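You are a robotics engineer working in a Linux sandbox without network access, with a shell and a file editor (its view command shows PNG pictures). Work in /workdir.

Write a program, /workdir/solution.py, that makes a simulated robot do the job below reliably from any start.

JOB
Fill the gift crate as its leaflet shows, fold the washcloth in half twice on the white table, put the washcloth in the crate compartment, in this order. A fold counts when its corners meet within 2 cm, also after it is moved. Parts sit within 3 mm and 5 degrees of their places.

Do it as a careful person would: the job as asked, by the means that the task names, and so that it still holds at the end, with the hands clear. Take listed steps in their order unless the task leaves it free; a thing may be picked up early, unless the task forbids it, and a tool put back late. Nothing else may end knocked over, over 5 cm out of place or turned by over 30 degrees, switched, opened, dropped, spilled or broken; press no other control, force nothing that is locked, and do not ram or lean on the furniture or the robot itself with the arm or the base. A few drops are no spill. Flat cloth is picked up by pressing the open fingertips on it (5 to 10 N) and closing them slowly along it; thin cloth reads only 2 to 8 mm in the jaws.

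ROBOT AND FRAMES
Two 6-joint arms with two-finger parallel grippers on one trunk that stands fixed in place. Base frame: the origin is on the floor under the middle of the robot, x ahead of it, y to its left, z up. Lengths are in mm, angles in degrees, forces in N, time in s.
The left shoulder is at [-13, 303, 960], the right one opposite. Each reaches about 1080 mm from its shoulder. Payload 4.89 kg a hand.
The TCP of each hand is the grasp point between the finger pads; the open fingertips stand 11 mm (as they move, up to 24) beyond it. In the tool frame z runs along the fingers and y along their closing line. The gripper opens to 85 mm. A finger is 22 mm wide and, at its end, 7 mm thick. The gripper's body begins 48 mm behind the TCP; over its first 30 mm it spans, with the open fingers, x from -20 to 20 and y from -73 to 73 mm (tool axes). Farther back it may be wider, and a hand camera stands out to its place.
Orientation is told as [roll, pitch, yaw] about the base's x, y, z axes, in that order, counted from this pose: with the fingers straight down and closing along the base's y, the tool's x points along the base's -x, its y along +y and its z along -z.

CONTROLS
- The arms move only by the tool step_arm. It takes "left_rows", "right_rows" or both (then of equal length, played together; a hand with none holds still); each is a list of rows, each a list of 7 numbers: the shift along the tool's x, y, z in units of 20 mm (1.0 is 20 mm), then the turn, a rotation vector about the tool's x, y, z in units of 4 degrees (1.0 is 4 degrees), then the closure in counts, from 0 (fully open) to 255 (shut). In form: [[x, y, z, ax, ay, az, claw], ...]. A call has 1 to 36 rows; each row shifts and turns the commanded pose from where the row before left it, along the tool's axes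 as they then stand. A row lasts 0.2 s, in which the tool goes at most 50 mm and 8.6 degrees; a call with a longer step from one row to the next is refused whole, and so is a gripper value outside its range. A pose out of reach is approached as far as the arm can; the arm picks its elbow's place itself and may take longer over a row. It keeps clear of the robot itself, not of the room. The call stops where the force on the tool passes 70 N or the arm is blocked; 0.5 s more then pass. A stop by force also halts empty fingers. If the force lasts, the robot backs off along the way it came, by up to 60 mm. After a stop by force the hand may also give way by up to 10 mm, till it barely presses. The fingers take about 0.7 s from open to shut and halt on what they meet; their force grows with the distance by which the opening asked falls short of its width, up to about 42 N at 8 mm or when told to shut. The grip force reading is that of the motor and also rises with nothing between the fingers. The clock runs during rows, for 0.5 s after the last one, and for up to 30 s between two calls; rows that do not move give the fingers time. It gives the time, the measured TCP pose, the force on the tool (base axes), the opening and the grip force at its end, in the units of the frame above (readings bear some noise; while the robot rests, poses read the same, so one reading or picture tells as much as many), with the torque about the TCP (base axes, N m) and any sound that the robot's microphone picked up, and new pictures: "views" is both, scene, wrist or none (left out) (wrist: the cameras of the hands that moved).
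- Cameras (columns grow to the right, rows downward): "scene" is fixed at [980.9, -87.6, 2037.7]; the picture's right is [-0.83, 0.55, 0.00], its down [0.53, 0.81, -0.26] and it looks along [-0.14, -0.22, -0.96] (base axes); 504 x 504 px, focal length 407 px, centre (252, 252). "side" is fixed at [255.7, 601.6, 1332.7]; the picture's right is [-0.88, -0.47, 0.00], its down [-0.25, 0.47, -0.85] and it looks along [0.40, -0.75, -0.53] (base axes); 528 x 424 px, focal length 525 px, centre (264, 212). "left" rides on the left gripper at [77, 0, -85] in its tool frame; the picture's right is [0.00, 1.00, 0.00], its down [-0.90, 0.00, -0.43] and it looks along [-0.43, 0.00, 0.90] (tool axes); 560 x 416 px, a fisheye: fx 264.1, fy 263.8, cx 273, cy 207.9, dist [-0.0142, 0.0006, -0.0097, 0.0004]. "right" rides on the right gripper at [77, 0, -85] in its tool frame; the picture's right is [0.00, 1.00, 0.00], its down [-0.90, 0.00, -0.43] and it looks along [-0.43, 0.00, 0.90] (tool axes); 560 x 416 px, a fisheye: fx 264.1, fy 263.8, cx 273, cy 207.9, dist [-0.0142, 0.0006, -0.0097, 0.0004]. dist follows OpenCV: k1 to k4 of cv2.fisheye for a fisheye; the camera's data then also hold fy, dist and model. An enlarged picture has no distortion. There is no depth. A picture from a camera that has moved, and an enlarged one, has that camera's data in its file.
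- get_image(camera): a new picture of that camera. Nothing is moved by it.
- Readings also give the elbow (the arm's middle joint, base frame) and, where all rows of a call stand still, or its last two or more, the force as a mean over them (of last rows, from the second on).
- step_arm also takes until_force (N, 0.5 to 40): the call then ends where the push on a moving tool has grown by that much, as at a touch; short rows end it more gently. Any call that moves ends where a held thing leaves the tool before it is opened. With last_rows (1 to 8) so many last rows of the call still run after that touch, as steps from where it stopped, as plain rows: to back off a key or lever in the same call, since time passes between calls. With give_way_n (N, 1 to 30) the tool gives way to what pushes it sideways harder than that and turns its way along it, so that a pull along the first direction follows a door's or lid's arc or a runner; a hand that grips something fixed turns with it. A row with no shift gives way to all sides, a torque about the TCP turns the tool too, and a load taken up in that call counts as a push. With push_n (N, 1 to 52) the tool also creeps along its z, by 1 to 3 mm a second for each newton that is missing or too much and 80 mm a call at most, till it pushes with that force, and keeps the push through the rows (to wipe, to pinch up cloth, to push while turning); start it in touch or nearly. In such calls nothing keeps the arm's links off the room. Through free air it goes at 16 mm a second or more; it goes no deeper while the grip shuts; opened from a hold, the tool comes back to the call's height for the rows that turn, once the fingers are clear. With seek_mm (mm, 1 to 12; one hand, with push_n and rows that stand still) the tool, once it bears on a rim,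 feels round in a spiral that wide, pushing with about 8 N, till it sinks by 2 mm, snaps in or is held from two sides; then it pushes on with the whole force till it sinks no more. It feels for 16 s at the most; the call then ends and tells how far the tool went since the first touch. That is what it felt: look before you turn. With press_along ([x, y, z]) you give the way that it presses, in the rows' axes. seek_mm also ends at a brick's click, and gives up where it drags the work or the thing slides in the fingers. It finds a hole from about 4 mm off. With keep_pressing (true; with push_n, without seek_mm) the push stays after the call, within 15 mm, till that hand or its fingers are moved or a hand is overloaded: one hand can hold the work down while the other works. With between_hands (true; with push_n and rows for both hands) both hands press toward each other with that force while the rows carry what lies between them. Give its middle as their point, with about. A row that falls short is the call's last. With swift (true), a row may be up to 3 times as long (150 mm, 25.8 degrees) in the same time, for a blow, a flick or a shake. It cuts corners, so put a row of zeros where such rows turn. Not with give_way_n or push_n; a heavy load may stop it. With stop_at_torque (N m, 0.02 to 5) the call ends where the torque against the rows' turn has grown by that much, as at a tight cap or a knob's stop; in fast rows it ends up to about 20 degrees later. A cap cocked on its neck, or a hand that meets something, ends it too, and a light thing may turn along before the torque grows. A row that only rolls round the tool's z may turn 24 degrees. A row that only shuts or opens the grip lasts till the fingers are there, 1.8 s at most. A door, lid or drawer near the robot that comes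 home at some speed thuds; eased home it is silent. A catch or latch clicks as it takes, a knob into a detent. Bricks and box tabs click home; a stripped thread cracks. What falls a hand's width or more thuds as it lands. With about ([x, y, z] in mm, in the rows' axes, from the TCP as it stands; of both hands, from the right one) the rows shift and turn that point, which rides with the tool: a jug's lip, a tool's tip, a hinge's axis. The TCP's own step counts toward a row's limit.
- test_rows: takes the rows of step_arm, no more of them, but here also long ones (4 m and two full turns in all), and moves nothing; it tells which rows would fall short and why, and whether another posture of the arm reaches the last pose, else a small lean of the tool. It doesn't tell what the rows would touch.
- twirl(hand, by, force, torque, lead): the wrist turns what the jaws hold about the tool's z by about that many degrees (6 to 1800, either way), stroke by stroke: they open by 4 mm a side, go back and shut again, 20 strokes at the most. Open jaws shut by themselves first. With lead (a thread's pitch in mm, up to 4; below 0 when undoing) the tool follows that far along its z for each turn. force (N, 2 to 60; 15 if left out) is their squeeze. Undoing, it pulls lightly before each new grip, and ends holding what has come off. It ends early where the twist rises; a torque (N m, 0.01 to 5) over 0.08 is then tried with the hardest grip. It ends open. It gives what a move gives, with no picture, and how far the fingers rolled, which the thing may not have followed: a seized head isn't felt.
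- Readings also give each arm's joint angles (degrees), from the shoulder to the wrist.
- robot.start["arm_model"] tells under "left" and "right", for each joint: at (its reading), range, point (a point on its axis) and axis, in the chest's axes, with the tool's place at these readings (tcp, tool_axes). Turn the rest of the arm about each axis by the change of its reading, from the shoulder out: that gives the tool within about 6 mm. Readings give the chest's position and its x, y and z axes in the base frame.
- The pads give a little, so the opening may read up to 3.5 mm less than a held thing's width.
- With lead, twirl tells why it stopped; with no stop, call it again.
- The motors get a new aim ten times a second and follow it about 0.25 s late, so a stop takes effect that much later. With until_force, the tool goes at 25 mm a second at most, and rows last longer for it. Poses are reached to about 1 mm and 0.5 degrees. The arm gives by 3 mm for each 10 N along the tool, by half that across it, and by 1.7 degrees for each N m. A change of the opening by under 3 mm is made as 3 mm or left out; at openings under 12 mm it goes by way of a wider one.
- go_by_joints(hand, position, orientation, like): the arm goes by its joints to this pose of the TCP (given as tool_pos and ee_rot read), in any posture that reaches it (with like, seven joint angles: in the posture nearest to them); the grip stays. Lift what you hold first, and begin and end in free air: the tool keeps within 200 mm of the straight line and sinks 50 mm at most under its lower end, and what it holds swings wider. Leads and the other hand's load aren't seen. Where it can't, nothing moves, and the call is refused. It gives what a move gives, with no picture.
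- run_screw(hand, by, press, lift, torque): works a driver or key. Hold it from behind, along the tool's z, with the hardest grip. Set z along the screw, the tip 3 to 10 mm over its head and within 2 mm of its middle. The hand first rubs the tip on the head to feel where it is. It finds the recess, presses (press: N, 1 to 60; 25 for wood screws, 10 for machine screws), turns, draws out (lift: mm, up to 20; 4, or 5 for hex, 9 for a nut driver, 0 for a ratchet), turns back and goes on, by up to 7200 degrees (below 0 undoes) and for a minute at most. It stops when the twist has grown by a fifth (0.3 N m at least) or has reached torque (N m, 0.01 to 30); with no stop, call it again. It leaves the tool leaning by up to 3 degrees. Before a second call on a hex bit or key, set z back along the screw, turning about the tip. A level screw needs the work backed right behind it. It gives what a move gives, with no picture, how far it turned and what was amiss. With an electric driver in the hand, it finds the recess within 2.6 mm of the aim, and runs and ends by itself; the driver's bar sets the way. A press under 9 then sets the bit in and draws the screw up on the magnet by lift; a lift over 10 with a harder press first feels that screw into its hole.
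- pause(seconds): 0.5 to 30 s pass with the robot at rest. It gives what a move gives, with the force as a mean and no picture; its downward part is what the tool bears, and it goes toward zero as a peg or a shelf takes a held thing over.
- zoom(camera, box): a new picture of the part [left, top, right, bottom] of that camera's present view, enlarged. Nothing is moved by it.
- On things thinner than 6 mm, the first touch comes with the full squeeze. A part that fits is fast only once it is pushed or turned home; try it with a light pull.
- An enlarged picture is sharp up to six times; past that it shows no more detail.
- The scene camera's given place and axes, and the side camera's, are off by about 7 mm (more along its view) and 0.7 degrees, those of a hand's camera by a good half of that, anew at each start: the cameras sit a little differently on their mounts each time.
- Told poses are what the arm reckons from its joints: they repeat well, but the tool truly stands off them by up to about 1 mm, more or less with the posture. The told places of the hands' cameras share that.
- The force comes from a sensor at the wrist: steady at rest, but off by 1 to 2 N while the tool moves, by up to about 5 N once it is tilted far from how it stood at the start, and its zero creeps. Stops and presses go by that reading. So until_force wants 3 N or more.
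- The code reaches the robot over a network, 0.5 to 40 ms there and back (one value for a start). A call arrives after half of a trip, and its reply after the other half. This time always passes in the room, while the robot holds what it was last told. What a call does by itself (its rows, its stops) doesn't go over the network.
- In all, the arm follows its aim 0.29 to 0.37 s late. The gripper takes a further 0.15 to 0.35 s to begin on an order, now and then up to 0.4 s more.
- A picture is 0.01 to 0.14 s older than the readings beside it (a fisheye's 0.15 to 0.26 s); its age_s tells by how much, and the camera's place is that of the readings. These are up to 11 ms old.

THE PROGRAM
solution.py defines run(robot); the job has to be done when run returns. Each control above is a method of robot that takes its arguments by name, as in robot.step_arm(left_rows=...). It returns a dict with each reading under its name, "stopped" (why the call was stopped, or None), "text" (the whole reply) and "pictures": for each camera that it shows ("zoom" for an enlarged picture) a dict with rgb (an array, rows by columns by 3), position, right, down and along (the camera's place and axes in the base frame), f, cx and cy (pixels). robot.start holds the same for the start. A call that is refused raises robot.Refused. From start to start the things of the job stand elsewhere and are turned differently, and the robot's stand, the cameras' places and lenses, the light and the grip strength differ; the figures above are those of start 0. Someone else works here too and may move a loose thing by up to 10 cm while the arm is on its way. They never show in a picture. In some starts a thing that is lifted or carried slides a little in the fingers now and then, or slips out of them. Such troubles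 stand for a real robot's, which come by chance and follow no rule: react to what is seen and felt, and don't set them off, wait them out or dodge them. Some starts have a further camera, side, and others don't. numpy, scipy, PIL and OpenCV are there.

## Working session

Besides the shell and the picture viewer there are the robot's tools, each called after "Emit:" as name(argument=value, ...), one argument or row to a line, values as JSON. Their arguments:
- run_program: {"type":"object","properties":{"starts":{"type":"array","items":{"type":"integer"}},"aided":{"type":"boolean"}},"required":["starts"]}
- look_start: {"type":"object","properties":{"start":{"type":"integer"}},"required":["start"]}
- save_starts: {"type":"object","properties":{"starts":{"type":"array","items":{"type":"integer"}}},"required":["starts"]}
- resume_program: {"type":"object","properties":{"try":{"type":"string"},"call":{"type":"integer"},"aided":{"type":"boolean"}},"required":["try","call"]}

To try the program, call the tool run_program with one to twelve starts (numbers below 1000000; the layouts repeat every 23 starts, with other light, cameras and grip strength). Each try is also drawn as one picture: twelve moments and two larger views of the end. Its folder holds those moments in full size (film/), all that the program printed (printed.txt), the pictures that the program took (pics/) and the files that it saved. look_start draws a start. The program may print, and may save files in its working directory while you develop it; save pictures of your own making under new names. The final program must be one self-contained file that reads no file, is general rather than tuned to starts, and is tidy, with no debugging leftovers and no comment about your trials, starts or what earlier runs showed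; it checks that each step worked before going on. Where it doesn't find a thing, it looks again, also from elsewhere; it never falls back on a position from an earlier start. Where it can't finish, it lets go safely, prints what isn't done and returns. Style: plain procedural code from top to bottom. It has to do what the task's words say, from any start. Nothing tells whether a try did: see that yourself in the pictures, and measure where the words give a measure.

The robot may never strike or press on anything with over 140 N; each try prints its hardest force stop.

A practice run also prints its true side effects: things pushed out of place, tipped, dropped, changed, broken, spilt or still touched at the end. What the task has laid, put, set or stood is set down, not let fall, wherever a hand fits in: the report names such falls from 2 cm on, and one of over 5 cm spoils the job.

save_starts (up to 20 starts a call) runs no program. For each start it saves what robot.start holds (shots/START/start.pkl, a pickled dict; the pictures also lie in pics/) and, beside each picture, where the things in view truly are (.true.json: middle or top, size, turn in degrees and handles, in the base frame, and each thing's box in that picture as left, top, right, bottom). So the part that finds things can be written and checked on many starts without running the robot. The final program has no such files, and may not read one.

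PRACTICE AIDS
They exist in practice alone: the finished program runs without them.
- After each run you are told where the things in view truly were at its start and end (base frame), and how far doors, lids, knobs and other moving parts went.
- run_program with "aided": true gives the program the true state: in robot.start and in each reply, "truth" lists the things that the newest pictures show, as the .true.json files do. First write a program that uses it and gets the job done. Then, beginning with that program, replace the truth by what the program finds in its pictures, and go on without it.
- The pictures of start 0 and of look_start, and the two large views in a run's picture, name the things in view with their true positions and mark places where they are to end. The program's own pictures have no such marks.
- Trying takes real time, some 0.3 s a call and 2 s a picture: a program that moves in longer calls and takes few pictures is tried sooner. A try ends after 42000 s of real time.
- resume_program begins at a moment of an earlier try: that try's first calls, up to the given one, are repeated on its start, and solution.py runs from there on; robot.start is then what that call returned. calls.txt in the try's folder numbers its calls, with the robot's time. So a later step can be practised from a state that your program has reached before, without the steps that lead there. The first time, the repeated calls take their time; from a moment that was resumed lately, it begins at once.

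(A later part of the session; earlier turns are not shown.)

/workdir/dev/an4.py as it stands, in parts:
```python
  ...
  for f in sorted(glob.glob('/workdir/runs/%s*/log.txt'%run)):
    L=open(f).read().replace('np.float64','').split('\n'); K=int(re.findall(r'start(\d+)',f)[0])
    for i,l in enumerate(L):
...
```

Emit:
run_program(
  starts=[42,65,88,111,134,157,38,45,44],
  aided=true,
)

```text
start 42: the program ran to its end; ended at 644 s after 332 calls; force stops 0; side effects: none; picture: runs/024_start42/film.png
truly, at the start (base frame, mm): bamboo soap dish middle [548.0, 523.0, 750.0], turned -69.0 degrees; honey soap middle [631.0, 343.0, 752.0], turned 154.0 degrees; bath salts jar middle [909.0, 123.0, 768.0], turned 155.0 degrees; pink bath tablet middle [789.0, 239.0, 752.0], turned -50.0 degrees; bath oil vial middle [765.0, 163.0, 772.0], turned 3.0 degrees; washcloth middle [541.0, 700.0, 755.0], its own corners [[603.0, 754.0, 747.0], [639.0, 664.0, 743.0], [397.0, 668.0, 743.0], [512.0, 841.0, 743.0]], 43% lying open; white table top [744.0, 642.0, 740.0], turned -45.0 degrees; crate compartment top [751.0, 486.0, 746.0], turned -45.0 degrees
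truly, at the end (base frame, mm): bamboo soap dish middle [819.0, 342.0, 762.0], turned -39.0 degrees; honey soap middle [819.0, 341.0, 778.0], turned 141.0 degrees; bath salts jar middle [862.0, 417.0, 780.0], turned -160.0 degrees; pink bath tablet middle [918.0, 372.0, 764.0], turned -57.0 degrees; bath oil vial middle [875.0, 295.0, 784.0], turned -18.0 degrees; washcloth middle [489.0, 577.0, 752.0], its own corners [[402.0, 547.0, 749.0], [429.0, 736.0, 751.0], [407.0, 525.0, 743.0], [523.0, 404.0, 743.0]], 44% lying open; white table top [744.0, 642.0, 740.0], turned -45.0 degrees; crate compartment top [726.0, 471.0, 746.0], turned -40.0 degrees
Stopped: enough. Not in place: washcloth.

start 65: the program ran to its end; ended at 666 s after 324 calls; force stops 0; side effects: none; picture: runs/024_start65/film.png
truly, at the start (base frame, mm): bamboo soap dish middle [548.0, 523.0, 750.0], turned -69.0 degrees; honey soap middle [631.0, 343.0, 752.0], turned 154.0 degrees; bath salts jar middle [909.0, 123.0, 768.0], turned 155.0 degrees; pink bath tablet middle [789.0, 239.0, 752.0], turned -50.0 degrees; bath oil vial middle [765.0, 163.0, 772.0], turned 3.0 degrees; washcloth middle [541.0, 700.0, 755.0], its own corners [[603.0, 754.0, 747.0], [639.0, 664.0, 743.0], [397.0, 668.0, 743.0], [512.0, 841.0, 743.0]], 43% lying open; white table top [744.0, 642.0, 740.0], turned -45.0 degrees; crate compartment top [751.0, 486.0, 746.0], turned -45.0 degrees
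truly, at the end (base frame, mm): bamboo soap dish middle [840.0, 356.0, 762.0], turned -44.0 degrees; honey soap middle [840.0, 357.0, 778.0], turned 136.0 degrees; bath salts jar middle [889.0, 427.0, 780.0], turned -172.0 degrees; pink bath tablet middle [941.0, 377.0, 764.0], turned -63.0 degrees; bath oil vial middle [893.0, 304.0, 784.0], turned -170.0 degrees; washcloth middle [510.0, 629.0, 751.0], its own corners [[641.0, 699.0, 743.0], [644.0, 552.0, 743.0], [371.0, 536.0, 743.0], [415.0, 692.0, 744.0]], 55% lying open; white table top [744.0, 642.0, 740.0], turned -45.0 degrees; crate compartment top [757.0, 490.0, 746.0], turned -44.0 degrees; gift crate middle [814.0, 435.0, 757.0], turned -44.0 degrees; gift set leaflet middle [1022.0, 652.0, 873.0], turned -42.0 degrees
Stopped: enough. Not in place: washcloth.

start 88: the program ran to its end; ended at 545 s after 274 calls; force stops 0; side effects: none; picture: runs/024_start88/film.png
truly, at the start (base frame, mm): bamboo soap dish middle [548.0, 523.0, 750.0], turned -69.0 degrees; honey soap middle [631.0, 343.0, 752.0], turned 154.0 degrees; bath salts jar middle [909.0, 123.0, 768.0], turned 155.0 degrees; pink bath tablet middle [789.0, 239.0, 752.0], turned -50.0 degrees; bath oil vial middle [765.0, 163.0, 772.0], turned 3.0 degrees; washcloth middle [541.0, 700.0, 755.0], its own corners [[603.0, 754.0, 747.0], [639.0, 664.0, 743.0], [397.0, 668.0, 743.0], [512.0, 841.0, 743.0]], 43% lying open; white table top [744.0, 642.0, 740.0], turned -45.0 degrees; crate compartment top [751.0, 486.0, 746.0], turned -45.0 degrees
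truly, at the end (base frame, mm): bamboo soap dish middle [831.0, 348.0, 762.0], turned -40.0 degrees; honey soap middle [831.0, 348.0, 778.0], turned 140.0 degrees; bath salts jar middle [875.0, 421.0, 780.0], turned -165.0 degrees; pink bath tablet middle [930.0, 376.0, 764.0], turned -77.0 degrees; bath oil vial middle [886.0, 300.0, 784.0], turned -15.0 degrees; washcloth middle [483.0, 595.0, 747.0], its own corners [[508.0, 417.0, 743.0], [321.0, 612.0, 743.0], [543.0, 765.0, 743.0], [516.0, 496.0, 757.0]], 65% lying open; white table top [744.0, 642.0, 740.0], turned -45.0 degrees; crate compartment top [739.0, 477.0, 746.0], turned -40.0 degrees; gift crate middle [800.0, 425.0, 757.0], turned -40.0 degrees
Stopped: enough. Not in place: washcloth.

start 111: the program ran to its end; ended at 484 s after 256 calls; force stops 0; side effects: none; picture: runs/024_start111/film.png
truly, at the start (base frame, mm): bamboo soap dish middle [548.0, 523.0, 750.0], turned -69.0 degrees; honey soap middle [631.0, 343.0, 752.0], turned 154.0 degrees; bath salts jar middle [909.0, 123.0, 768.0], turned 155.0 degrees; pink bath tablet middle [789.0, 239.0, 752.0], turned -50.0 degrees; bath oil vial middle [765.0, 163.0, 772.0], turned 3.0 degrees; washcloth middle [541.0, 700.0, 755.0], its own corners [[603.0, 754.0, 747.0], [639.0, 664.0, 743.0], [397.0, 668.0, 743.0], [512.0, 841.0, 743.0]], 43% lying open; white table top [744.0, 642.0, 740.0], turned -45.0 degrees; crate compartment top [751.0, 486.0, 746.0], turned -45.0 degrees
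truly, at the end (base frame, mm): bamboo soap dish middle [823.0, 347.0, 762.0], turned -41.0 degrees; honey soap middle [823.0, 347.0, 778.0], turned 139.0 degrees; bath salts jar middle [868.0, 420.0, 780.0], turned -165.0 degrees; pink bath tablet middle [923.0, 373.0, 764.0], turned -60.0 degrees; bath oil vial middle [879.0, 297.0, 784.0], turned -25.0 degrees; washcloth middle [494.0, 530.0, 748.0], its own corners [[476.0, 710.0, 744.0], [556.0, 498.0, 755.0], [598.0, 419.0, 749.0], [389.0, 472.0, 743.0]], 58% lying open; white table top [744.0, 642.0, 740.0], turned -45.0 degrees; crate compartment top [734.0, 478.0, 746.0], turned -41.0 degrees; gift crate middle [794.0, 426.0, 757.0], turned -41.0 degrees
Stopped: enough. Not in place: washcloth.

start 134: the program ran to its end; ended at 586 s after 290 calls; force stops 0; side effects: none; picture: runs/024_start134/film.png
truly, at the start (base frame, mm): bamboo soap dish middle [548.0, 523.0, 750.0], turned -69.0 degrees; honey soap middle [631.0, 343.0, 752.0], turned 154.0 degrees; bath salts jar middle [909.0, 123.0, 768.0], turned 155.0 degrees; pink bath tablet middle [789.0, 239.0, 752.0], turned -50.0 degrees; bath oil vial middle [765.0, 163.0, 772.0], turned 3.0 degrees; washcloth middle [541.0, 700.0, 755.0], its own corners [[603.0, 754.0, 747.0], [639.0, 664.0, 743.0], [397.0, 668.0, 743.0], [512.0, 841.0, 743.0]], 43% lying open; white table top [744.0, 642.0, 740.0], turned -45.0 degrees; crate compartment top [751.0, 486.0, 746.0], turned -45.0 degrees
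truly, at the end (base frame, mm): bamboo soap dish middle [822.0, 354.0, 762.0], turned -42.0 degrees; honey soap middle [822.0, 355.0, 778.0], turned 138.0 degrees; bath salts jar middle [867.0, 428.0, 780.0], turned -168.0 degrees; pink bath tablet middle [922.0, 380.0, 764.0], turned -85.0 degrees; bath oil vial middle [876.0, 304.0, 784.0], turned -28.0 degrees; washcloth middle [456.0, 662.0, 752.0], its own corners [[485.0, 738.0, 743.0], [454.0, 827.0, 743.0], [594.0, 594.0, 743.0], [495.0, 614.0, 743.0]], 52% lying open; white table top [744.0, 642.0, 740.0], turned -45.0 degrees; crate compartment top [733.0, 485.0, 746.0], turned -42.0 degrees
Stopped: enough. Not in place: washcloth.

start 157: the program ran to its end; ended at 491 s after 260 calls; force stops 0; side effects: washcloth on the floor; picture: runs/024_start157/film.png
truly, at the start (base frame, mm): bamboo soap dish middle [548.0, 523.0, 750.0], turned -69.0 degrees; honey soap middle [631.0, 343.0, 752.0], turned 154.0 degrees; bath salts jar middle [909.0, 123.0, 768.0], turned 155.0 degrees; pink bath tablet middle [789.0, 239.0, 752.0], turned -50.0 degrees; bath oil vial middle [765.0, 163.0, 772.0], turned 3.0 degrees; washcloth middle [541.0, 700.0, 755.0], its own corners [[603.0, 754.0, 747.0], [639.0, 664.0, 743.0], [397.0, 668.0, 743.0], [512.0, 841.0, 743.0]], 43% lying open; white table top [744.0, 642.0, 740.0], turned -45.0 degrees; crate compartment top [751.0, 486.0, 746.0], turned -45.0 degrees
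truly, at the end (base frame, mm): bamboo soap dish middle [832.0, 350.0, 762.0], turned -45.0 degrees; honey soap middle [832.0, 349.0, 778.0], turned 135.0 degrees; bath salts jar middle [881.0, 421.0, 780.0], turned -170.0 degrees; pink bath tablet middle [932.0, 370.0, 764.0], turned -78.0 degrees; bath oil vial middle [883.0, 298.0, 784.0], turned -29.0 degrees; washcloth middle [598.0, 225.0, 19.0], its own corners [[606.0, 276.0, 3.0], [715.0, 270.0, 5.0], [556.0, 310.0, 4.0], [683.0, 137.0, 16.0]], 32% lying open; white table top [744.0, 642.0, 740.0], turned -45.0 degrees; crate compartment top [751.0, 486.0, 746.0], turned -45.0 degrees; gift crate middle [807.0, 430.0, 757.0], turned -45.0 degrees
Stopped: the washcloth is not to be seen. Not in place: washcloth.

start 38: the program ran to its end; ended at 602 s after 304 calls; force stops 0; side effects: none; picture: runs/024_start38/film.png
truly, at the start (base frame, mm): bamboo soap dish middle [747.0, -79.0, 750.0], turned -126.0 degrees; honey soap middle [766.0, -286.0, 752.0], turned 5.0 degrees; bath salts jar middle [719.0, -357.0, 768.0], turned -110.0 degrees; pink bath tablet middle [800.0, -592.0, 752.0], turned 164.0 degrees; bath oil vial middle [757.0, -433.0, 772.0], turned 37.0 degrees; washcloth middle [883.0, 76.0, 757.0], its own corners [[968.0, 68.0, 752.0], [943.0, -20.0, 743.0], [759.0, 139.0, 744.0], [966.0, 181.0, 744.0]], 40% lying open; white table top [1030.0, -122.0, 740.0], turned -90.0 degrees; crate compartment top [925.0, -238.0, 746.0], turned -90.0 degrees
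truly, at the end (base frame, mm): bamboo soap dish middle [879.0, -388.0, 762.0], turned 91.0 degrees; honey soap middle [878.0, -388.0, 778.0], turned -89.0 degrees; bath salts jar middle [964.0, -373.0, 780.0], turned -106.0 degrees; pink bath tablet middle [965.0, -444.0, 764.0], turned 159.0 degrees; bath oil vial middle [880.0, -461.0, 784.0], turned -52.0 degrees; washcloth middle [919.0, -240.0, 758.0], its own corners [[852.0, -297.0, 771.0], [855.0, -303.0, 749.0], [859.0, -307.0, 754.0], [859.0, -314.0, 763.0]], 28% lying open; white table top [1030.0, -122.0, 740.0], turned -90.0 degrees; crate compartment top [917.0, -234.0, 746.0], turned -89.0 degrees; gift crate middle [918.0, -314.0, 757.0], turned -89.0 degrees; gift set leaflet middle [1183.0, -379.0, 873.0], turned -102.0 degrees; batch card middle [840.0, 540.0, 890.0], turned -87.0 degrees
The crate is filled, and the washcloth lies folded in its compartment.

start 45: the program ran to its end; ended at 503 s after 269 calls; force stops 0; side effects: none; picture: runs/024_start45/film.png
truly, at the start (base frame, mm): bamboo soap dish middle [712.0, -77.0, 750.0], turned 102.0 degrees; honey soap middle [700.0, -292.0, 752.0], turned 174.0 degrees; bath salts jar middle [691.0, -363.0, 768.0], turned -146.0 degrees; pink bath tablet middle [687.0, -501.0, 752.0], turned -33.0 degrees; bath oil vial middle [850.0, -491.0, 772.0], turned -140.0 degrees; washcloth middle [866.0, 163.0, 757.0], its own corners [[927.0, 173.0, 743.0], [926.0, 53.0, 743.0], [746.0, 227.0, 743.0], [937.0, 282.0, 744.0]], 39% lying open; white table top [980.0, -72.0, 740.0], turned -90.0 degrees; crate compartment top [875.0, -188.0, 746.0], turned -90.0 degrees
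truly, at the end (base frame, mm): bamboo soap dish middle [836.0, -341.0, 762.0], turned 90.0 degrees; honey soap middle [837.0, -341.0, 778.0], turned 91.0 degrees; bath salts jar middle [921.0, -327.0, 780.0], turned -141.0 degrees; pink bath tablet middle [921.0, -399.0, 764.0], turned 14.0 degrees; bath oil vial middle [836.0, -414.0, 784.0], turned -162.0 degrees; washcloth middle [874.0, -193.0, 761.0], its own corners [[817.0, -268.0, 766.0], [815.0, -257.0, 754.0], [818.0, -260.0, 749.0], [804.0, -250.0, 771.0]], 27% lying open; white table top [980.0, -72.0, 740.0], turned -90.0 degrees; crate compartment top [875.0, -188.0, 746.0], turned -90.0 degrees; gift crate middle [875.0, -267.0, 757.0], turned -90.0 degrees; gift set leaflet middle [1176.0, -222.0, 873.0], turned -79.0 degrees; batch card middle [790.0, 590.0, 890.0], turned -87.0 degrees
The crate is filled, and the washcloth lies folded in its compartment.

start 44: the program ran to its end; ended at 464 s after 241 calls; force stops 0; side effects: none; picture: runs/024_start44/film.png
truly, at the start (base frame, mm): bamboo soap dish middle [760.0, 19.0, 750.0], turned 36.0 degrees; honey soap middle [742.0, -475.0, 752.0], turned -5.0 degrees; bath salts jar middle [744.0, -201.0, 768.0], turned -125.0 degrees; pink bath tablet middle [743.0, -391.0, 752.0], turned -177.0 degrees; bath oil vial middle [758.0, -320.0, 772.0], turned 160.0 degrees; washcloth middle [831.0, 200.0, 756.0], its own corners [[911.0, 201.0, 743.0], [893.0, 98.0, 743.0], [707.0, 270.0, 744.0], [902.0, 311.0, 743.0]], 40% lying open; white table top [1030.0, -72.0, 740.0], turned -90.0 degrees; crate compartment top [925.0, -188.0, 746.0], turned -90.0 degrees; gift crate middle [925.0, -267.0, 757.0], turned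 -90.0 degrees
truly, at the end (base frame, mm): bamboo soap dish middle [885.0, -339.0, 762.0], turned -90.0 degrees; honey soap middle [884.0, -339.0, 778.0], turned 90.0 degrees; bath salts jar middle [970.0, -325.0, 780.0], turned -128.0 degrees; pink bath tablet middle [971.0, -397.0, 764.0], turned -175.0 degrees; bath oil vial middle [885.0, -413.0, 784.0], turned 70.0 degrees; washcloth middle [922.0, -192.0, 758.0], its own corners [[860.0, -255.0, 771.0], [860.0, -255.0, 749.0], [862.0, -263.0, 755.0], [860.0, -262.0, 763.0]], 26% lying open; white table top [1030.0, -72.0, 740.0], turned -90.0 degrees; crate compartment top [925.0, -186.0, 746.0], turned -90.0 degrees; gift crate middle [925.0, -266.0, 757.0], turned -90.0 degrees; gift set leaflet middle [1212.0, -208.0, 873.0], turned -82.0 degrees; batch card middle [840.0, 590.0, 890.0], turned -87.0 degrees
The crate is filled, and the washcloth lies folded in its compartment.
```

```bash
cd /workdir/runs; for k in 42 65 111 157; do echo "== $k $(head -1 024_start$k/log.txt)"; sed -n '/calibrated right/,$p' 024_start$k/log.txt | grep -v " move \| look \| grip \| oblong" | sed 's/np.float64//g; s/  */ /g; s/max2d.*open/open/; s/CLOTH //' | cut -c1-125 | sed -n '3,17p'; done
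```

```text
== 42 0.0 V {'fx': 50, 'fy': 210, 'dx': 140, 'dz': 125}
426.3 corner left c2 [-0. -1. 1.] merit -0.7 moved 1
435.8 pinched left [777.2 174.1 2.6] tilt 0.0 yaw -71 4.1 
445.4 fetched [332, 375, 5] [[-28, -178, -2], [-294, -196, -2], [-264, 72, -2]] open 0.82 top 31.0
447.9 SHAPE [332, 375, 5] [[-28, -178, -2], [-294, -196, -2], [-264, 72, -2]] open 0.82 top 31.0
454.6 corner right c2 [ 0.7 -0.5 1. ] merit -1.4 moved 6
463.1 pinched right [670.1 -79.3 5.3] tilt 30.0 yaw 66 5.1 
478.4 SHAPE [41, 302, 3] [[104, -146, 0], [19, -394, 1], [-43, -208, -141]] open 0.65 top 49.0
478.4 STIR [ 738. -191.1 761.3 73.5 0. 0. ]
500.7 pinched left [ 737.9 -191.2 7.1] tilt -0.19999999999999393 yaw 73 2.0 
519.4 SHAPE [166, 515, 3] [[107, 74, 9], [112, -177, 0], [-161, -185, 0]] open 0.65 top 31.0
526.1 corner right c3 [ 0.5 -0.9 1. ] merit -1.1 moved 6
534.5 pinched right [640. 69.4 7.8] tilt 35.0 yaw 68 3.7 
539.3 corner left c1 [-6.3 1.7 -9. ] merit -4.0 moved 16
547.4 pinched left [879.3 288.6 -0.7] tilt 0.0 yaw -146 3.1 
554.4 span 247 [0.5, 0.4, 0.1] [1.1, 0.8, -0.4]
== 65 0.0 V {'fx': 35, 'fy': 270, 'dx': 140, 'dz': 110}
531.2 corner left c2 [2.1 0.9 1. ] merit -0.8 moved 1
541.3 pinched left [775.7 187.3 2.9] tilt 0.0 yaw -72 4.3 
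550.4 fetched [333, 359, 22] [[-50, -147, -19], [-314, -115, -17], [-226, 138, -19]] open 0.77 top 41.0
552.7 SHAPE [333, 359, 22] [[-50, -147, -19], [-314, -115, -17], [-226, 138, -19]] open 0.77 top 41.0
558.1 fetched [333, 359, 22] [[-50, -147, -19], [-314, -115, -17], [-226, 138, -19]] open 0.77 top 41.0
559.7 SHAPE [333, 359, 22] [[-50, -147, -19], [-314, -115, -17], [-226, 138, -19]] open 0.77 top 41.0
565.2 fetched [333, 359, 22] [[-50, -147, -19], [-314, -115, -17], [-226, 138, -19]] open 0.77 top 41.0
566.8 SHAPE [333, 359, 22] [[-50, -147, -19], [-314, -115, -17], [-226, 138, -19]] open 0.77 top 41.0
566.8 STIR [764.7 70.9 761.3 71.9 0. 0. ]
585.1 pinched left [764.2 70.3 3.5] tilt -0.1000000000000065 yaw 72 4.7 
603.8 SHAPE [222, 494, 16] [[-95, -117, -13], [-229, -72, -12], [-151, 51, -13]] open 0.38 top 49.0
624.1 SHAPE [222, 494, 16] [[-95, -117, -13], [-229, -72, -12], [-151, 51, -13]] open 0.38 top 49.0
629.6 fetched [222, 494, 16] [[-95, -117, -13], [-229, -72, -12], [-151, 51, -13]] open 0.38 top 49.0
635.6 SHAPE [222, 494, 16] [[-95, -117, -13], [-229, -72, -12], [-151, 51, -13]] open 0.38 top 49.0
635.6 STIR [768.9 192.2 761.3 48.4 0. 0. ]
== 111 0.0 V {'fx': 35, 'fy': 210, 'dx': 140, 'dz': 140}
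316.0 corner left c2 [ 0.6 -0.1 1. ] merit -0.8 moved 0
329.4 pinched left [776.8 181.4 3.2] tilt 0.0 yaw -71 6.9 
339.5 fetched [322, 375, 11] [[-31, -182, -8], [-298, -195, -8], [-264, 74, -8]] open 0.84 top 30.0
341.9 SHAPE [322, 375, 11] [[-31, -182, -8], [-298, -195, -8], [-264, 74, -8]] open 0.84 top 30.0
349.2 corner right c2 [ 0.6 -2.4 1. ] merit -1.5 moved 2
357.5 pinched right [661.9 -74.3 9. ] tilt 35.0 yaw 74 4.1 
373.3 SHAPE [42, 293, 4] [[108, -154, 0], [3, -393, 0], [-48, -199, -148]] open 0.67 top 47.0
373.3 STIR [ 747.5 -175.1 761.3 86.8 0. 0. ]
391.1 pinched left [ 748.7 -176.7 34.1] tilt -0.20000121846596328 yaw 87 2.8 
410.4 SHAPE [15, 542, 4] [[245, 43, -1], [306, -214, 1], [38, -268, -1]] open 0.96 top 32.0
415.8 fetched [15, 542, 4] [[245, 43, -1], [306, -214, 1], [38, -268, -1]] open 0.96 top 32.0
422.4 SHAPE [15, 542, 4] [[245, 43, -1], [306, -214, 1], [38, -268, -1]] open 0.96 top 32.0
427.6 fetched [15, 542, 4] [[245, 43, -1], [306, -214, 1], [38, -268, -1]] open 0.96 top 32.0
432.5 SHAPE [15, 542, 4] [[245, 43, -1], [306, -214, 1], [38, -268, -1]] open 0.96 top 32.0
432.5 STIR [884.5 200.5 761.3 -67.8 0. 0. ]
== 157 0.0 V {'fx': 35, 'fy': 240, 'dx': 140, 'dz': 125}
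298.4 corner left c2 [1. 0.8 1. ] merit -0.8 moved 1
307.2 pinched left [777.4 180.6 3.2] tilt 0.0 yaw -71 4.3 
316.4 fetched [331, 362, 19] [[-45, -164, -16], [-311, -149, -16], [-247, 112, -16]] open 0.81 top 35.0
319.5 SHAPE [331, 362, 19] [[-45, -164, -16], [-311, -149, -16], [-247, 112, -16]] open 0.81 top 35.0
326.5 corner right c2 [2.9 0. 1. ] merit -1.4 moved 3
337.5 pinched right [659.4 -39.3 7.7] tilt 35.0 yaw 73 5.2 
353.4 SHAPE [33, 287, 3] [[113, -156, 0], [8, -392, 1], [-36, -200, -149]] open 0.66 top 47.0
353.4 STIR [ 745.4 -179.5 761.3 87.2 0. 0. ]
374.9 pinched left [ 745.8 -180.1 8.2] tilt -0.10000015230859617 yaw 87 0.4 
391.2 SHAPE [33, 287, 3] [[119, -154, 1], [8, -392, 0], [-38, -201, -150]] open 0.66 top 41.0
402.9 SHAPE [33, 287, 3] [[119, -154, 1], [8, -392, 0], [-38, -201, -150]] open 0.66 top 41.0
410.2 corner right c2 [-1. 1.4 1. ] merit -0.9 moved 2
418.5 pinched right [ 664.1 -350.7 5.5] tilt -15.0 yaw 133 4.0 
423.8 pulled [-113, -15, -314] [[70, -138, 134], [64, -51, 323], [-17, -55, 139]] open 0.15 top 44.0
427.8 corner left c0 [112.5 50.9 313. ] merit -3.7 moved 11
```

```bash
cd /workdir/dev; ls; wc -l p/*.py; cat mk.sh; cat x9.py; cat fin.py
```

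```text
an1.py
an2.py
an3.py
an4.py
bench.py
bench2.py
cl.py
drops.py
e1.py
e2.py
e3.py
e4.py
e5.py
e6.py
ed.py
fin.py
final_021.py
lib0.py
lib1.py
mk.sh
mont.py
off.py
p
p_017
p_019
p_020
p_021
sh.sh
vis.py
x1.py
x2.py
x3.py
x4.py
x5.py
x6.py
x7.py
x8.py
x9.py
   46 p/a_head.py
  117 p/b_geom.py
   75 p/c_move.py
  182 p/d_see.py
   49 p/dbg.py
   11 p/dbg2.py
  335 p/e_fit.py
  128 p/f_plan.py
  270 p/g_parts.py
   89 p/h_clothsee.py
  397 p/i_cloth.py
   29 p/j_run.py
 1728 total
#!/bin/bash
cd /workdir/dev; cat p/a_head.py p/dbg.py p/[b-y]_*.py p/dbg2.py $1 > ../solution.py; python3 -m py_compile ../solution.py; date
N = START() // 23
V = dict(fx=(35, 50)[N % 2], fy=(240, 210, 270)[N % 3], dx=140, dz=(125, 110, 140)[N // 2 % 3])
_cs, _run, _count = cloth_shape, run, [0]
def cloth_shape(robot):
    _count[0] += 1
    if _count[0] > 7: raise RuntimeError('enough')
    return _cs(robot)
def run(robot):
    LOG('V', V)
    _run(robot)
import re,glob,ast,builtins
src=''.join(open(f).read() for f in ['p/a_head.py']+sorted(glob.glob('p/[b-y]_*.py')))
src=src.replace(" or FORCE('arc')","").replace(" or FORCE('end')","")
src='\n'.join(l for l in src.split('\n') if not re.match(r'\s*C?LOG\(',l))
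src=re.sub(r'\n+(# -{20})',r'\n\n\n\1',src)
tree=ast.parse(src)
defined={n.name for n in ast.walk(tree) if isinstance(n,ast.FunctionDef)}|{n.id for n in ast.walk(tree) if isinstance(n,ast.Name) and isinstance(n.ctx,ast.Store)}|{n.arg for n in ast.walk(tree) if isinstance(n,ast.arg)}|{a.asname or a.name for n in ast.walk(tree) if isinstance(n,(ast.Import,ast.ImportFrom)) for a in n.names}|{n.name for n in ast.walk(tree) if isinstance(n,ast.ExceptHandler)}
used={n.id for n in ast.walk(tree) if isinstance(n,ast.Name) and isinstance(n.ctx,ast.Load)}
print('undefined',used-defined-set(dir(builtins)),'unused',defined-used-{None})
open('../solution.py','w').write(src); print(len(src.split('\n')),'lines, longest',max(map(len,src.split('\n'))))
```

```bash
cd /workdir/dev; cat p/i_cloth.py
```

```text
# ---------------------------------------------------------------- handling the cloth

def work_place():
    """The point on the table's front edge behind which the cloth is folded."""
    return np.array([table['front'], work_line(), TABLE])


def in_reach(hand, point, yaw, roll=0, width=0):
    """The pose with the fingertips on the point that is in reach and leans least."""
    for tilt in sorted(range(-40, 41, 5), key=abs):
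        pose = tip_pose(point, yaw, roll, tilt, width)
        if reachable(hand, pose) and reachable(hand, pose + 90 * RISE):
            return pose + RISE * (11 * abs(np.sin(np.radians(tilt))) + (width / 2 + 7) * abs(np.sin(np.radians(roll))))
    return None


def in_crate(points):
    return np.all(np.abs(carried(np.linalg.inv(world['crate']), points)) < (104, 184, 38), axis=1)


def tips(hand):
    return carried(measured(hand), UP * tip_length(0))


def has_cloth(*hands, least=1.5):
    return all(jaws[hand] == 0 and now[hand + '_grip_width'] > least for hand in hands)


def pinch(robot, hand, pose, width, drift=0):
    """Presses the open fingertips on the cloth, shuts them slowly, shifting by drift as they go, and lifts a little."""
    move(robot, {hand: pose + 30 * RISE}, step=20, width=width)
    idle = now[hand + '_force'][2]
    move(robot, {hand: pose + 3 * RISE}, step=14)
    slide = measured(hand)[:3, :3].T @ toward(pose[3] + 90) * drift / 8 / 20
    rows = [[0, 0, 0, 0, 0, 0, closure(width)]] * 3
    rows += [[*map(float, slide), 0, 0, 0, closure(each)] for each in np.linspace(width, 10, 9)[1:]]
    rows += [[0, 0, 0, 0, 0, 0, closure(0)]] * 4
    jaws[hand] = 0
    now.update(robot.step_arm(**{hand + '_rows': rows}, push_n=max(2, 7 + idle), press_along=downward(hand)))
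    LOG('pinched', hand, tips(hand) - [0, 0, 740], 'tilt', pose[5], 'yaw %.0f' % pose[3], now[hand + '_grip_width'], now['stopped'] or '')
    move(robot, {hand: here(hand) + 20 * RISE}, step=10)


def let_go(robot, hands, width):
    grip(robot, hands, width)
    risen = {hand: here(hand) + 25 * RISE for hand in hands}
    move(robot, risen, step=12)
    move(robot, {hand: pose + RISE * max(0, 865 - pose[2]) for hand, pose in risen.items()})


def calibrate_other(robot):
    """Calibrates the camera of the hand that has not been at work yet."""
    hand = other_hand(lead_hand())
    park(robot, lead_hand())
    target = world['crate'][:3, 3] + [0, 100, 0]
    for turn in (-8, 12, -28):
        view = look_at(robot, hand, target, heading(target - shoulder(hand)) - heading(table['axes'][:, 0]) + turn, 350)
        find_fingers(view)
        quality = calibrate(view, [view], 0.01)
        LOG('calibrated', hand, quality, mount[hand][:3, 3])
        if quality > 0.55:
            return park(robot, hand)
    raise RuntimeError("the %s hand's camera cannot be calibrated" % hand)


# ---------------------------------------------------------------- the first fold

def corner_grip(hand, corner):
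    """The pose for pinching a corner, with the outer finger beside the edge toward the other hand."""
    edge = wrapped(heading(corner['left' if hand == 'right' else 'right']) + 90 * SIDE[hand]) - 90 * SIDE[hand]
    point = corner['point'] + 15 * toward(edge) + 17 * toward(edge + 90 * SIDE[hand]) + 2 * UP
    poses = (in_reach(hand, point, edge + turn, 0, 44) for turn in (0, 10, -10, 20, -20, 30, -30))
    return next((pose for pose in poses if pose is not None and not in_crate(carried(frame(pose), hand_points(60))).any()), None)


def within_reach(hand, corners):
    return [corner for corner in corners if corner_grip(hand, corner) is not None]


def take_corner(robot, hand, corner):
    """Looks at a corner from close by and pinches it. Gives the corner's merit, or None if the hand does not hold it."""
    for _ in range(3):
        pose = corner_grip(hand, corner)
        if pose is None or not go_over(robot, hand, pose + 75 * RISE, level=840, width=70):
            return None
        expected, corner = corner['point'], corner_near(look(robot, hand), corner['point'], 45)
        if corner is None:
            return None
        LOG('corner', hand, CERR(corner['point']), 'merit %.1f' % corner['merit'], 'moved %.0f' % np.linalg.norm(corner['point'] - expected))
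        pose = corner_grip(hand, corner)
        if pose is not None and np.linalg.norm(corner['point'] - expected) < 20:
            pinch(robot, hand, pose, 44)
            if has_cloth(hand):
                return corner['merit']
    return None


def fetch(robot, corner):
    """Draws a corner with the left hand to where the right one can take it. Tells whether it came along."""
    held = take_corner(robot, 'left', corner) is not None
    if held:
        end = np.array([table['front'] + V['fx'], world['crate'][1, 3] + V['fy'], TABLE + 14])
        held = move(robot, {'left': tip_pose(end, heading(tips('left') - end) - 50)}, step=15) and has_cloth('left')
    let_go(robot, ['left'], 50)
    CLOG('fetched')
    return held


def take_edge(robot, corners):
    """Takes two neighbouring corners, one in each hand, drawing out the slack between them. Gives the lesser merit, or None."""
    pair = best_pair(within_reach('right', corners), corners)
    first = pair and take_corner(robot, 'right', pair[0])
    if first is None:
        return None
    way = pair[1]['point'] - pair[0]['point']
    slack = CLOTH - np.linalg.norm(way)
    if slack > 20:
        move(robot, {'right': tip_pose(tips('right') - unit(way) * slack, aim['right'][3], 0, 25)}, step=15)
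        view = look_at(robot, 'left', pair[1]['point'] - 30 * unit(way), -60 - heading(table['axes'][:, 0]), 230)
        held = {'point': tips('right') - 15 * unit(way), 'left': unit(way), 'merit': 0}
        pair = best_pair([held], within_reach('left', corners_of(view)))
        CLOG('pulled')
    second = pair and take_corner(robot, 'left', pair[1])
    return min(first, second) if second is not None and has_cloth('right') else None


def both_at(point, span, least_lean=0, turn=0):
    """Poses of both hands that hold an edge level across a point, leaning forward as far as their reach needs."""
    for lean in range(least_lean, 60, 2):
        poses = {hand: tip_pose(point + span / 2 * toward(turn + 90 * SIDE[hand]), turn - 90 * SIDE[hand], SIDE[hand] * lean)
                 for hand in HANDS}
        if all(arm_layout(hand, poses[hand])[0] < STRETCH + 10 for hand in HANDS):
            break
    return poses


def draw_flat(robot):
    """Hangs the cloth by the held edge and draws it over the table's front edge, so that it lies flat behind the hands.

    In the cramped strip the hands rise instead of going far, and the free edge stays a little over the table's.
    Gives the span between the hands.
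    """
    front, span = work_place(), CLOTH - 33
    narrow = np.clip(np.linalg.norm(tips('left') - tips('right')) - 10, 200, span - 10)
    raised = {hand: here(hand) + [-20, 0, 60, 0, 0, 0] for hand in HANDS}
    move(robot, raised, both_at(front + [20, 0, 230], narrow), both_at(front + [-50, 0, 260], narrow), step=30)
    if not move(robot, both_at(front + [-50, 0, 260], span), step=5, until_force=5):
        span = np.clip(np.linalg.norm(tips('left') - tips('right')) - 8, narrow, span)
    LOG('span %.0f' % span, now['left_force'], now['right_force'])
    way = ((-50, 50, 0), (40, 40, 10), (V['dx'], V['dz'], 33) if cramped() else (262, 25, 33))
    legs = [both_at(front + [x, 0, z], span, lean) for x, z, lean in way]
    if not move(robot, *legs, step=25):
        move(robot, legs[-1], step=25)
    return span


def fold_back(robot, span, clean):
    """Lifts the held edge to see the two free corners. If the edge is held cleanly, lays it on them, else flat again.

    Tells whether the cloth was spread.
    """
    front = work_place()
    CLOG('drawn')
    free, way = (-22, ((V['dx'], 85, 25), (93, 100, 10))) if cramped() else (35, ((205, 65, 25), (150, 100, 10)))
    move(robot, *[both_at(front + [x, 0, z], span, lean) for x, z, lean in way], step=20)
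    left, right = (corner_near(look(robot, hand), front + [free, SIDE[hand] * CLOTH / 2, 4], 60) for hand in HANDS)
    CLOG('top of arc')
    edge = np.zeros(3) if None in (left, right) else left['point'] - right['point']
    spread = abs(np.linalg.norm(edge) - CLOTH) < 18 and has_cloth(*HANDS)
    if not spread or not (clean or cramped()) or FORCE('arc'):
        LOG('LAID FLAT', spread, clean)
        move(robot, both_at(front + [100 if cramped() else 262, 0, 25], span, 33), step=20)
        return spread
    LOG('free corners', CERR(left['point']), CERR(right['point']), 'length %.0f' % np.linalg.norm(edge))
    turn = heading(edge) - 90
    end = right['point'] + edge / 2 + 29 * toward(turn) - 6 * unit(edge) + 13 * UP
    return move(robot, both_at(end + [30, 0, 38], span - 18, 0, turn), both_at(end, span - 18, 0, turn), step=15)


def fold_forward(robot, view, least_merit):
    """Spreads the cloth and, unless a corner is lumpy or twisted, folds its far side onto its near side.

    Corners out of reach are fetched, and one that finds no partner is drawn aside. Tells whether that brought it on.
    """
    corners = corners_of(view)
    if corners and not within_reach('right', corners):
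        return fetch(robot, (best_pair(corners, corners) or corners)[0])
    park(robot, 'left')
    merit, spread = take_edge(robot, corners), False
    if merit is not None:
        thin = all(now[hand + '_grip_width'] < 9 for hand in HANDS)
        span = draw_flat(robot)
        spread = has_cloth(*HANDS) and fold_back(robot, span, thin and merit > least_merit and span > CLOTH - 38)
    elif has_cloth('right'):
        move(robot, {'right': tip_pose(work_place() + [70, -110, 25], 30, 0, 10)}, step=15)
    let_go(robot, HANDS, 50)
    park(robot, other_hand(lead_hand()))
    return spread


# ---------------------------------------------------------------- the second fold

def fold_across(robot, hand, pose, size):
    """Folds the left end of the doubled cloth onto its right end. Tells whether the hand held both layers all the way."""
    yaw = heading(pose[:, 0])

    def inset(corner, left, up):
        return corner + pose[:3, :3] @ [60, left, up]

    above = in_reach(hand, inset(carried(pose, [-size[0] / 2, size[1] / 2, 0]), -21, 8), yaw, -10, 50)
    if above is None or not go_over(robot, hand, above + 70 * RISE, width=50):
        return False
    corner = open_corner(look(robot, hand), pose, size, 1)
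    grasp = None if corner is None else in_reach(hand, inset(corner, -17, 8), yaw, -10, 50)
    if grasp is None:
        return False
    pinch(robot, hand, grasp, 50, -20)
    if not has_cloth(hand, least=5.5):
        move(robot, {hand: grasp}, step=10)
        return False

    def arc(corner, *points):
        start, end = inset(carried(pose, [-size[0] / 2, size[1] / 2, 0]), -21, 8), inset(corner, 44, 26) + 1.5 * pose[:3, 0]
        return [{hand: tip_pose(start + share * (end - start) + rise * UP, yaw, roll, grasp[5])} for share, rise, roll in points]

    corner = carried(pose, [-size[0] / 2, -size[1] / 2, 0])
    move(robot, *arc(corner, (0.3, 63, -5), (0.6, 87, 0), (0.75, 66, 0)), step=18)
    seen = open_corner(look(robot, hand), pose, size, -1)
    CLOG('arc2'); LOG('seen', None if seen is None else seen - corner, None if seen is None else CERR(seen))
    return move(robot, *arc(corner if seen is None else seen, (0.85, 46, 0), (1, 0, 0)), step=18) and has_cloth(hand)


def fold_again(robot, pose, size):
    hand = nearest_hand(work_place())
    park(robot, other_hand(hand))
    done = fold_across(robot, hand, pose, size)
    let_go(robot, [hand], 40)
    park(robot, other_hand(lead_hand()))
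    return done


# ---------------------------------------------------------------- folding till it is done

def cloth_shape(robot):
    """Looks at the cloth. Gives the view, its rectangle's pose and size, and how often it is folded."""
    hand = lead_hand()
    for outlook in ((200, 80), (200, 260), (200, -250), (50, 0)):
        target = work_place() + [*(outlook + chance.uniform(-15, 15, 2)), 0]
        view = look_at(robot, hand, target, 0, 340)
        pose, size, fill = oblong_of(view, 8)
        if pose is not None and np.linalg.norm(pose[:3, 3] - target) > 210:
            view = look_at(robot, hand, pose[:3, 3], 0, 340)
            pose, size, fill = oblong_of(view, 8)
        if fill > 0.8 and size[0] < 175 and size[1] < 310:
            view = look_at(robot, hand, pose[:3, 3], 0, 260)
            pose, size, fill = oblong_of(view, 8)
        if pose is not None:
            LOG('oblong', size, '%.2f' % fill); CLOG('SHAPE')
            halved = 128 < size[0] < 158 and fill > 0.86
            return view, pose, size, 2 if halved and 132 < size[1] < 162 else 1 if halved and 268 < size[1] < 303 else 0
    raise RuntimeError('the washcloth is not to be seen')


def stir(robot, view):
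    """Draws the cloth by one of its flanks across the free part of the table, so that other corners come to light."""
    hand = lead_hand()
    outline = outline_of(view, 10)
    if outline is None:
        return
    middle = outline.mean(0)
    flanks = sorted(outline[::15], key=lambda point: np.linalg.norm(point - middle) + chance.uniform(0, 30))
    points = [point + 25 * unit(middle - point) for point in flanks if point[0] > table['front'] + 40]
    poses = (in_reach(hand, point * (1 - UP) + TABLE * UP, wrapped(heading(point - middle) + 90, 180), 0, 44) for point in points)
    pose = next((pose for pose in poses if pose is not None), None)
    LOG('STIR', pose)
    if pose is None or not go_over(robot, hand, pose + 100 * RISE, width=44):
        return
    move(robot, {hand: pose}, step=5, until_force=4)
    pinch(robot, hand, here(hand), 44)
    start, ends = tips(hand), [np.array([table['front'] + x, free_line() + y, TABLE + 40]) for x in (50, 240) for y in (-70, 170)]
    end = max(ends, key=lambda end: np.linalg.norm(end - start) + (end - start) @ unit(start - middle))
    move(robot, {hand: here(hand) + 90 * RISE}, {hand: tip_pose(end, pose[3], 0, pose[5])}, step=20)
    let_go(robot, [hand], 50)


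def fold_cloth(robot):
    """Goes on from whatever shape the cloth has till it lies on the table, folded twice."""
    failures = 0
    for tries in range(16):
        view, pose, size, folds = cloth_shape(robot)
        if failures > 1 + folds or in_crate(outline_of(view, 8)).sum() > 40:
            stir(robot, view)
            failures = 0
        elif folds == 2:
            return pose, size
        else:
            done = fold_again(robot, pose, size) if folds else fold_forward(robot, view, -2.1 - 0.2 * tries)
            failures = 0 if done else failures + 1
    raise RuntimeError('the washcloth does not come to lie folded twice')


# ---------------------------------------------------------------- carrying the folded cloth

def push_out(robot, pose, size):
    """Pushes the folded cloth till its open side stands out over the table's front edge. Tells whether it does."""
    hand = lead_hand()
    first = in_reach(hand, carried(pose, [size[0] / 2 + 30, 0, 2]), heading(pose[:, 0]), 0, 85)
    if first is not None and in_crate(carried(frame(first), hand_points(85))).any():
        first = None
    overhang, travel = table['front'] + size[0] / 2 - pose[0, 3], 23
    for _ in range(4):
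        LOG('overhang %.0f' % overhang, size); CLOG('PUSHED')
        if overhang > 19 or first is None or not go_over(robot, hand, first + 45 * RISE, width=85):
            break
        travel += 33 - overhang
        last = first + [-travel, pose[1, 3] - first[1], 0, -first[3], 0, 0]
        move(robot, *[{hand: each} for each in (first, last, last + [10, 0, 10, 0, 0, 0], last + [10, 0, 60, 0, 0, 0])], step=10)
        outline = outline_of(look_at(robot, hand, np.array([table['front'] + 10, pose[1, 3], TABLE]), 0, 220), 12)
        if outline is None:
            return False
        overhang = table['front'] - np.min(outline[np.abs(outline[:, 1] - pose[1, 3]) < 30, 0], initial=table['front'])
    return overhang > 19


def scoop_pose(point, lean, width, turn=0):
    """The pose of a hand, pointing forward with one finger over the other, that has the lower pad's tip at the point."""
    pose = tip_pose(point, 90 + turn, -lean, 0, width)
    return pose - [*frame(pose)[:3, 1] * width / 2, 0, 0, 0]


def clamp(robot, y):
    """Gets the lower finger under the overhanging side of the cloth and shuts on it. Tells whether it has all layers."""
    hand = lead_hand()

    def at(x, z, lean, width):
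        return {hand: scoop_pose(np.array([table['front'] + x, y, TABLE + z]), lean, width)}

    if not go_over(robot, hand, at(-68, -30, 74, 85)[hand], level=900, width=85):
        return False
    if not move(robot, at(-9, -30, 74, 85), at(-7, 3, 78, 85), step=14):
        return False
    move(robot, at(-7, 3, 78, 45), step=5, width=45)
    move(robot, at(-3, 8, 40, 45), step=5)
    for width in (33, 21, 0):
        move(robot, at(-3, 8, 40, max(width, 10)), step=3, width=width)
    grip(robot, [hand], 0)
    CLOG('clamped'); LOG('width', now[hand + '_grip_width'], now[hand + '_force'])
    return has_cloth(hand, least=5.5)


def unclamp(robot):
    """Opens the fingers, draws the lower one away from under the cloth, and rises."""
    hand = lead_hand()
    CLOG('laid')
    back = np.array([*measured(hand)[:3, 2], 0, 0, 0])
    loose = here(hand) + 1.5 * back
    move(robot, {hand: loose}, step=4, width=max(jaws[hand], 36))
    loose[0] -= 14
    move(robot, {hand: loose}, {hand: loose - 30 * back}, {hand: loose - 30 * back + 60 * RISE}, step=6)


def lay_in(robot, goal):
    """Lifts the clamped cloth and lays it down, beginning at the far side of the goal. Tells whether it was held all the way."""
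    hand = lead_hand()
    way = [{hand: scoop_pose(carried(goal, [x, 0, z]), 40, 10, heading(goal[:, 0]))} for x, z in ((55, 195), (55, 125), (32, 88), (-13, 52), (-36, 24))]
    start = here(hand)
    return (move(robot, {hand: start + [35, 0, 70, 0, 0, 0]}, {hand: start + [85, 0, 185, 0, 0, 0]}, step=20)
            and move(robot, way[0], step=25) and has_cloth(hand) and move(robot, *way[1:], step=10))


def in_compartment(robot):
    """Looks whether the cloth lies between the compartment's walls, with no layer standing out from the others."""
    hand = lead_hand()
    view = look_at(robot, hand, carried(world['crate'], [0, 80, 20]), 0, 240)
    track_crate(view)
    pose, size, fill = oblong_of(view, 22)
    CLOG('END'); LOG('oblong', size, '%.2f' % fill)
    if fill < 0.85 or size.min() < 125 or size.max() > 156:
        return False
    x, y, _ = carried(np.linalg.inv(world['crate']), outline_of(view, 22)).T
    LOG('extent', x.min().round(), x.max().round(), y.min().round(), y.max().round())
    return np.abs(x).max() < 99 and -20 < y.min() and y.max() < 179


def put_cloth(robot):
    for _ in range(3):
        pose, size = fold_cloth(robot)
        if not push_out(robot, pose, size):
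            continue
        clamped = clamp(robot, pose[1, 3] - 12)
        if clamped:
            lay_in(robot, world['crate'] @ placed([0, 66, 6]))
        unclamp(robot)
        if clamped and in_compartment(robot):
            return
    raise RuntimeError('the washcloth does not lie folded in the compartment')
```

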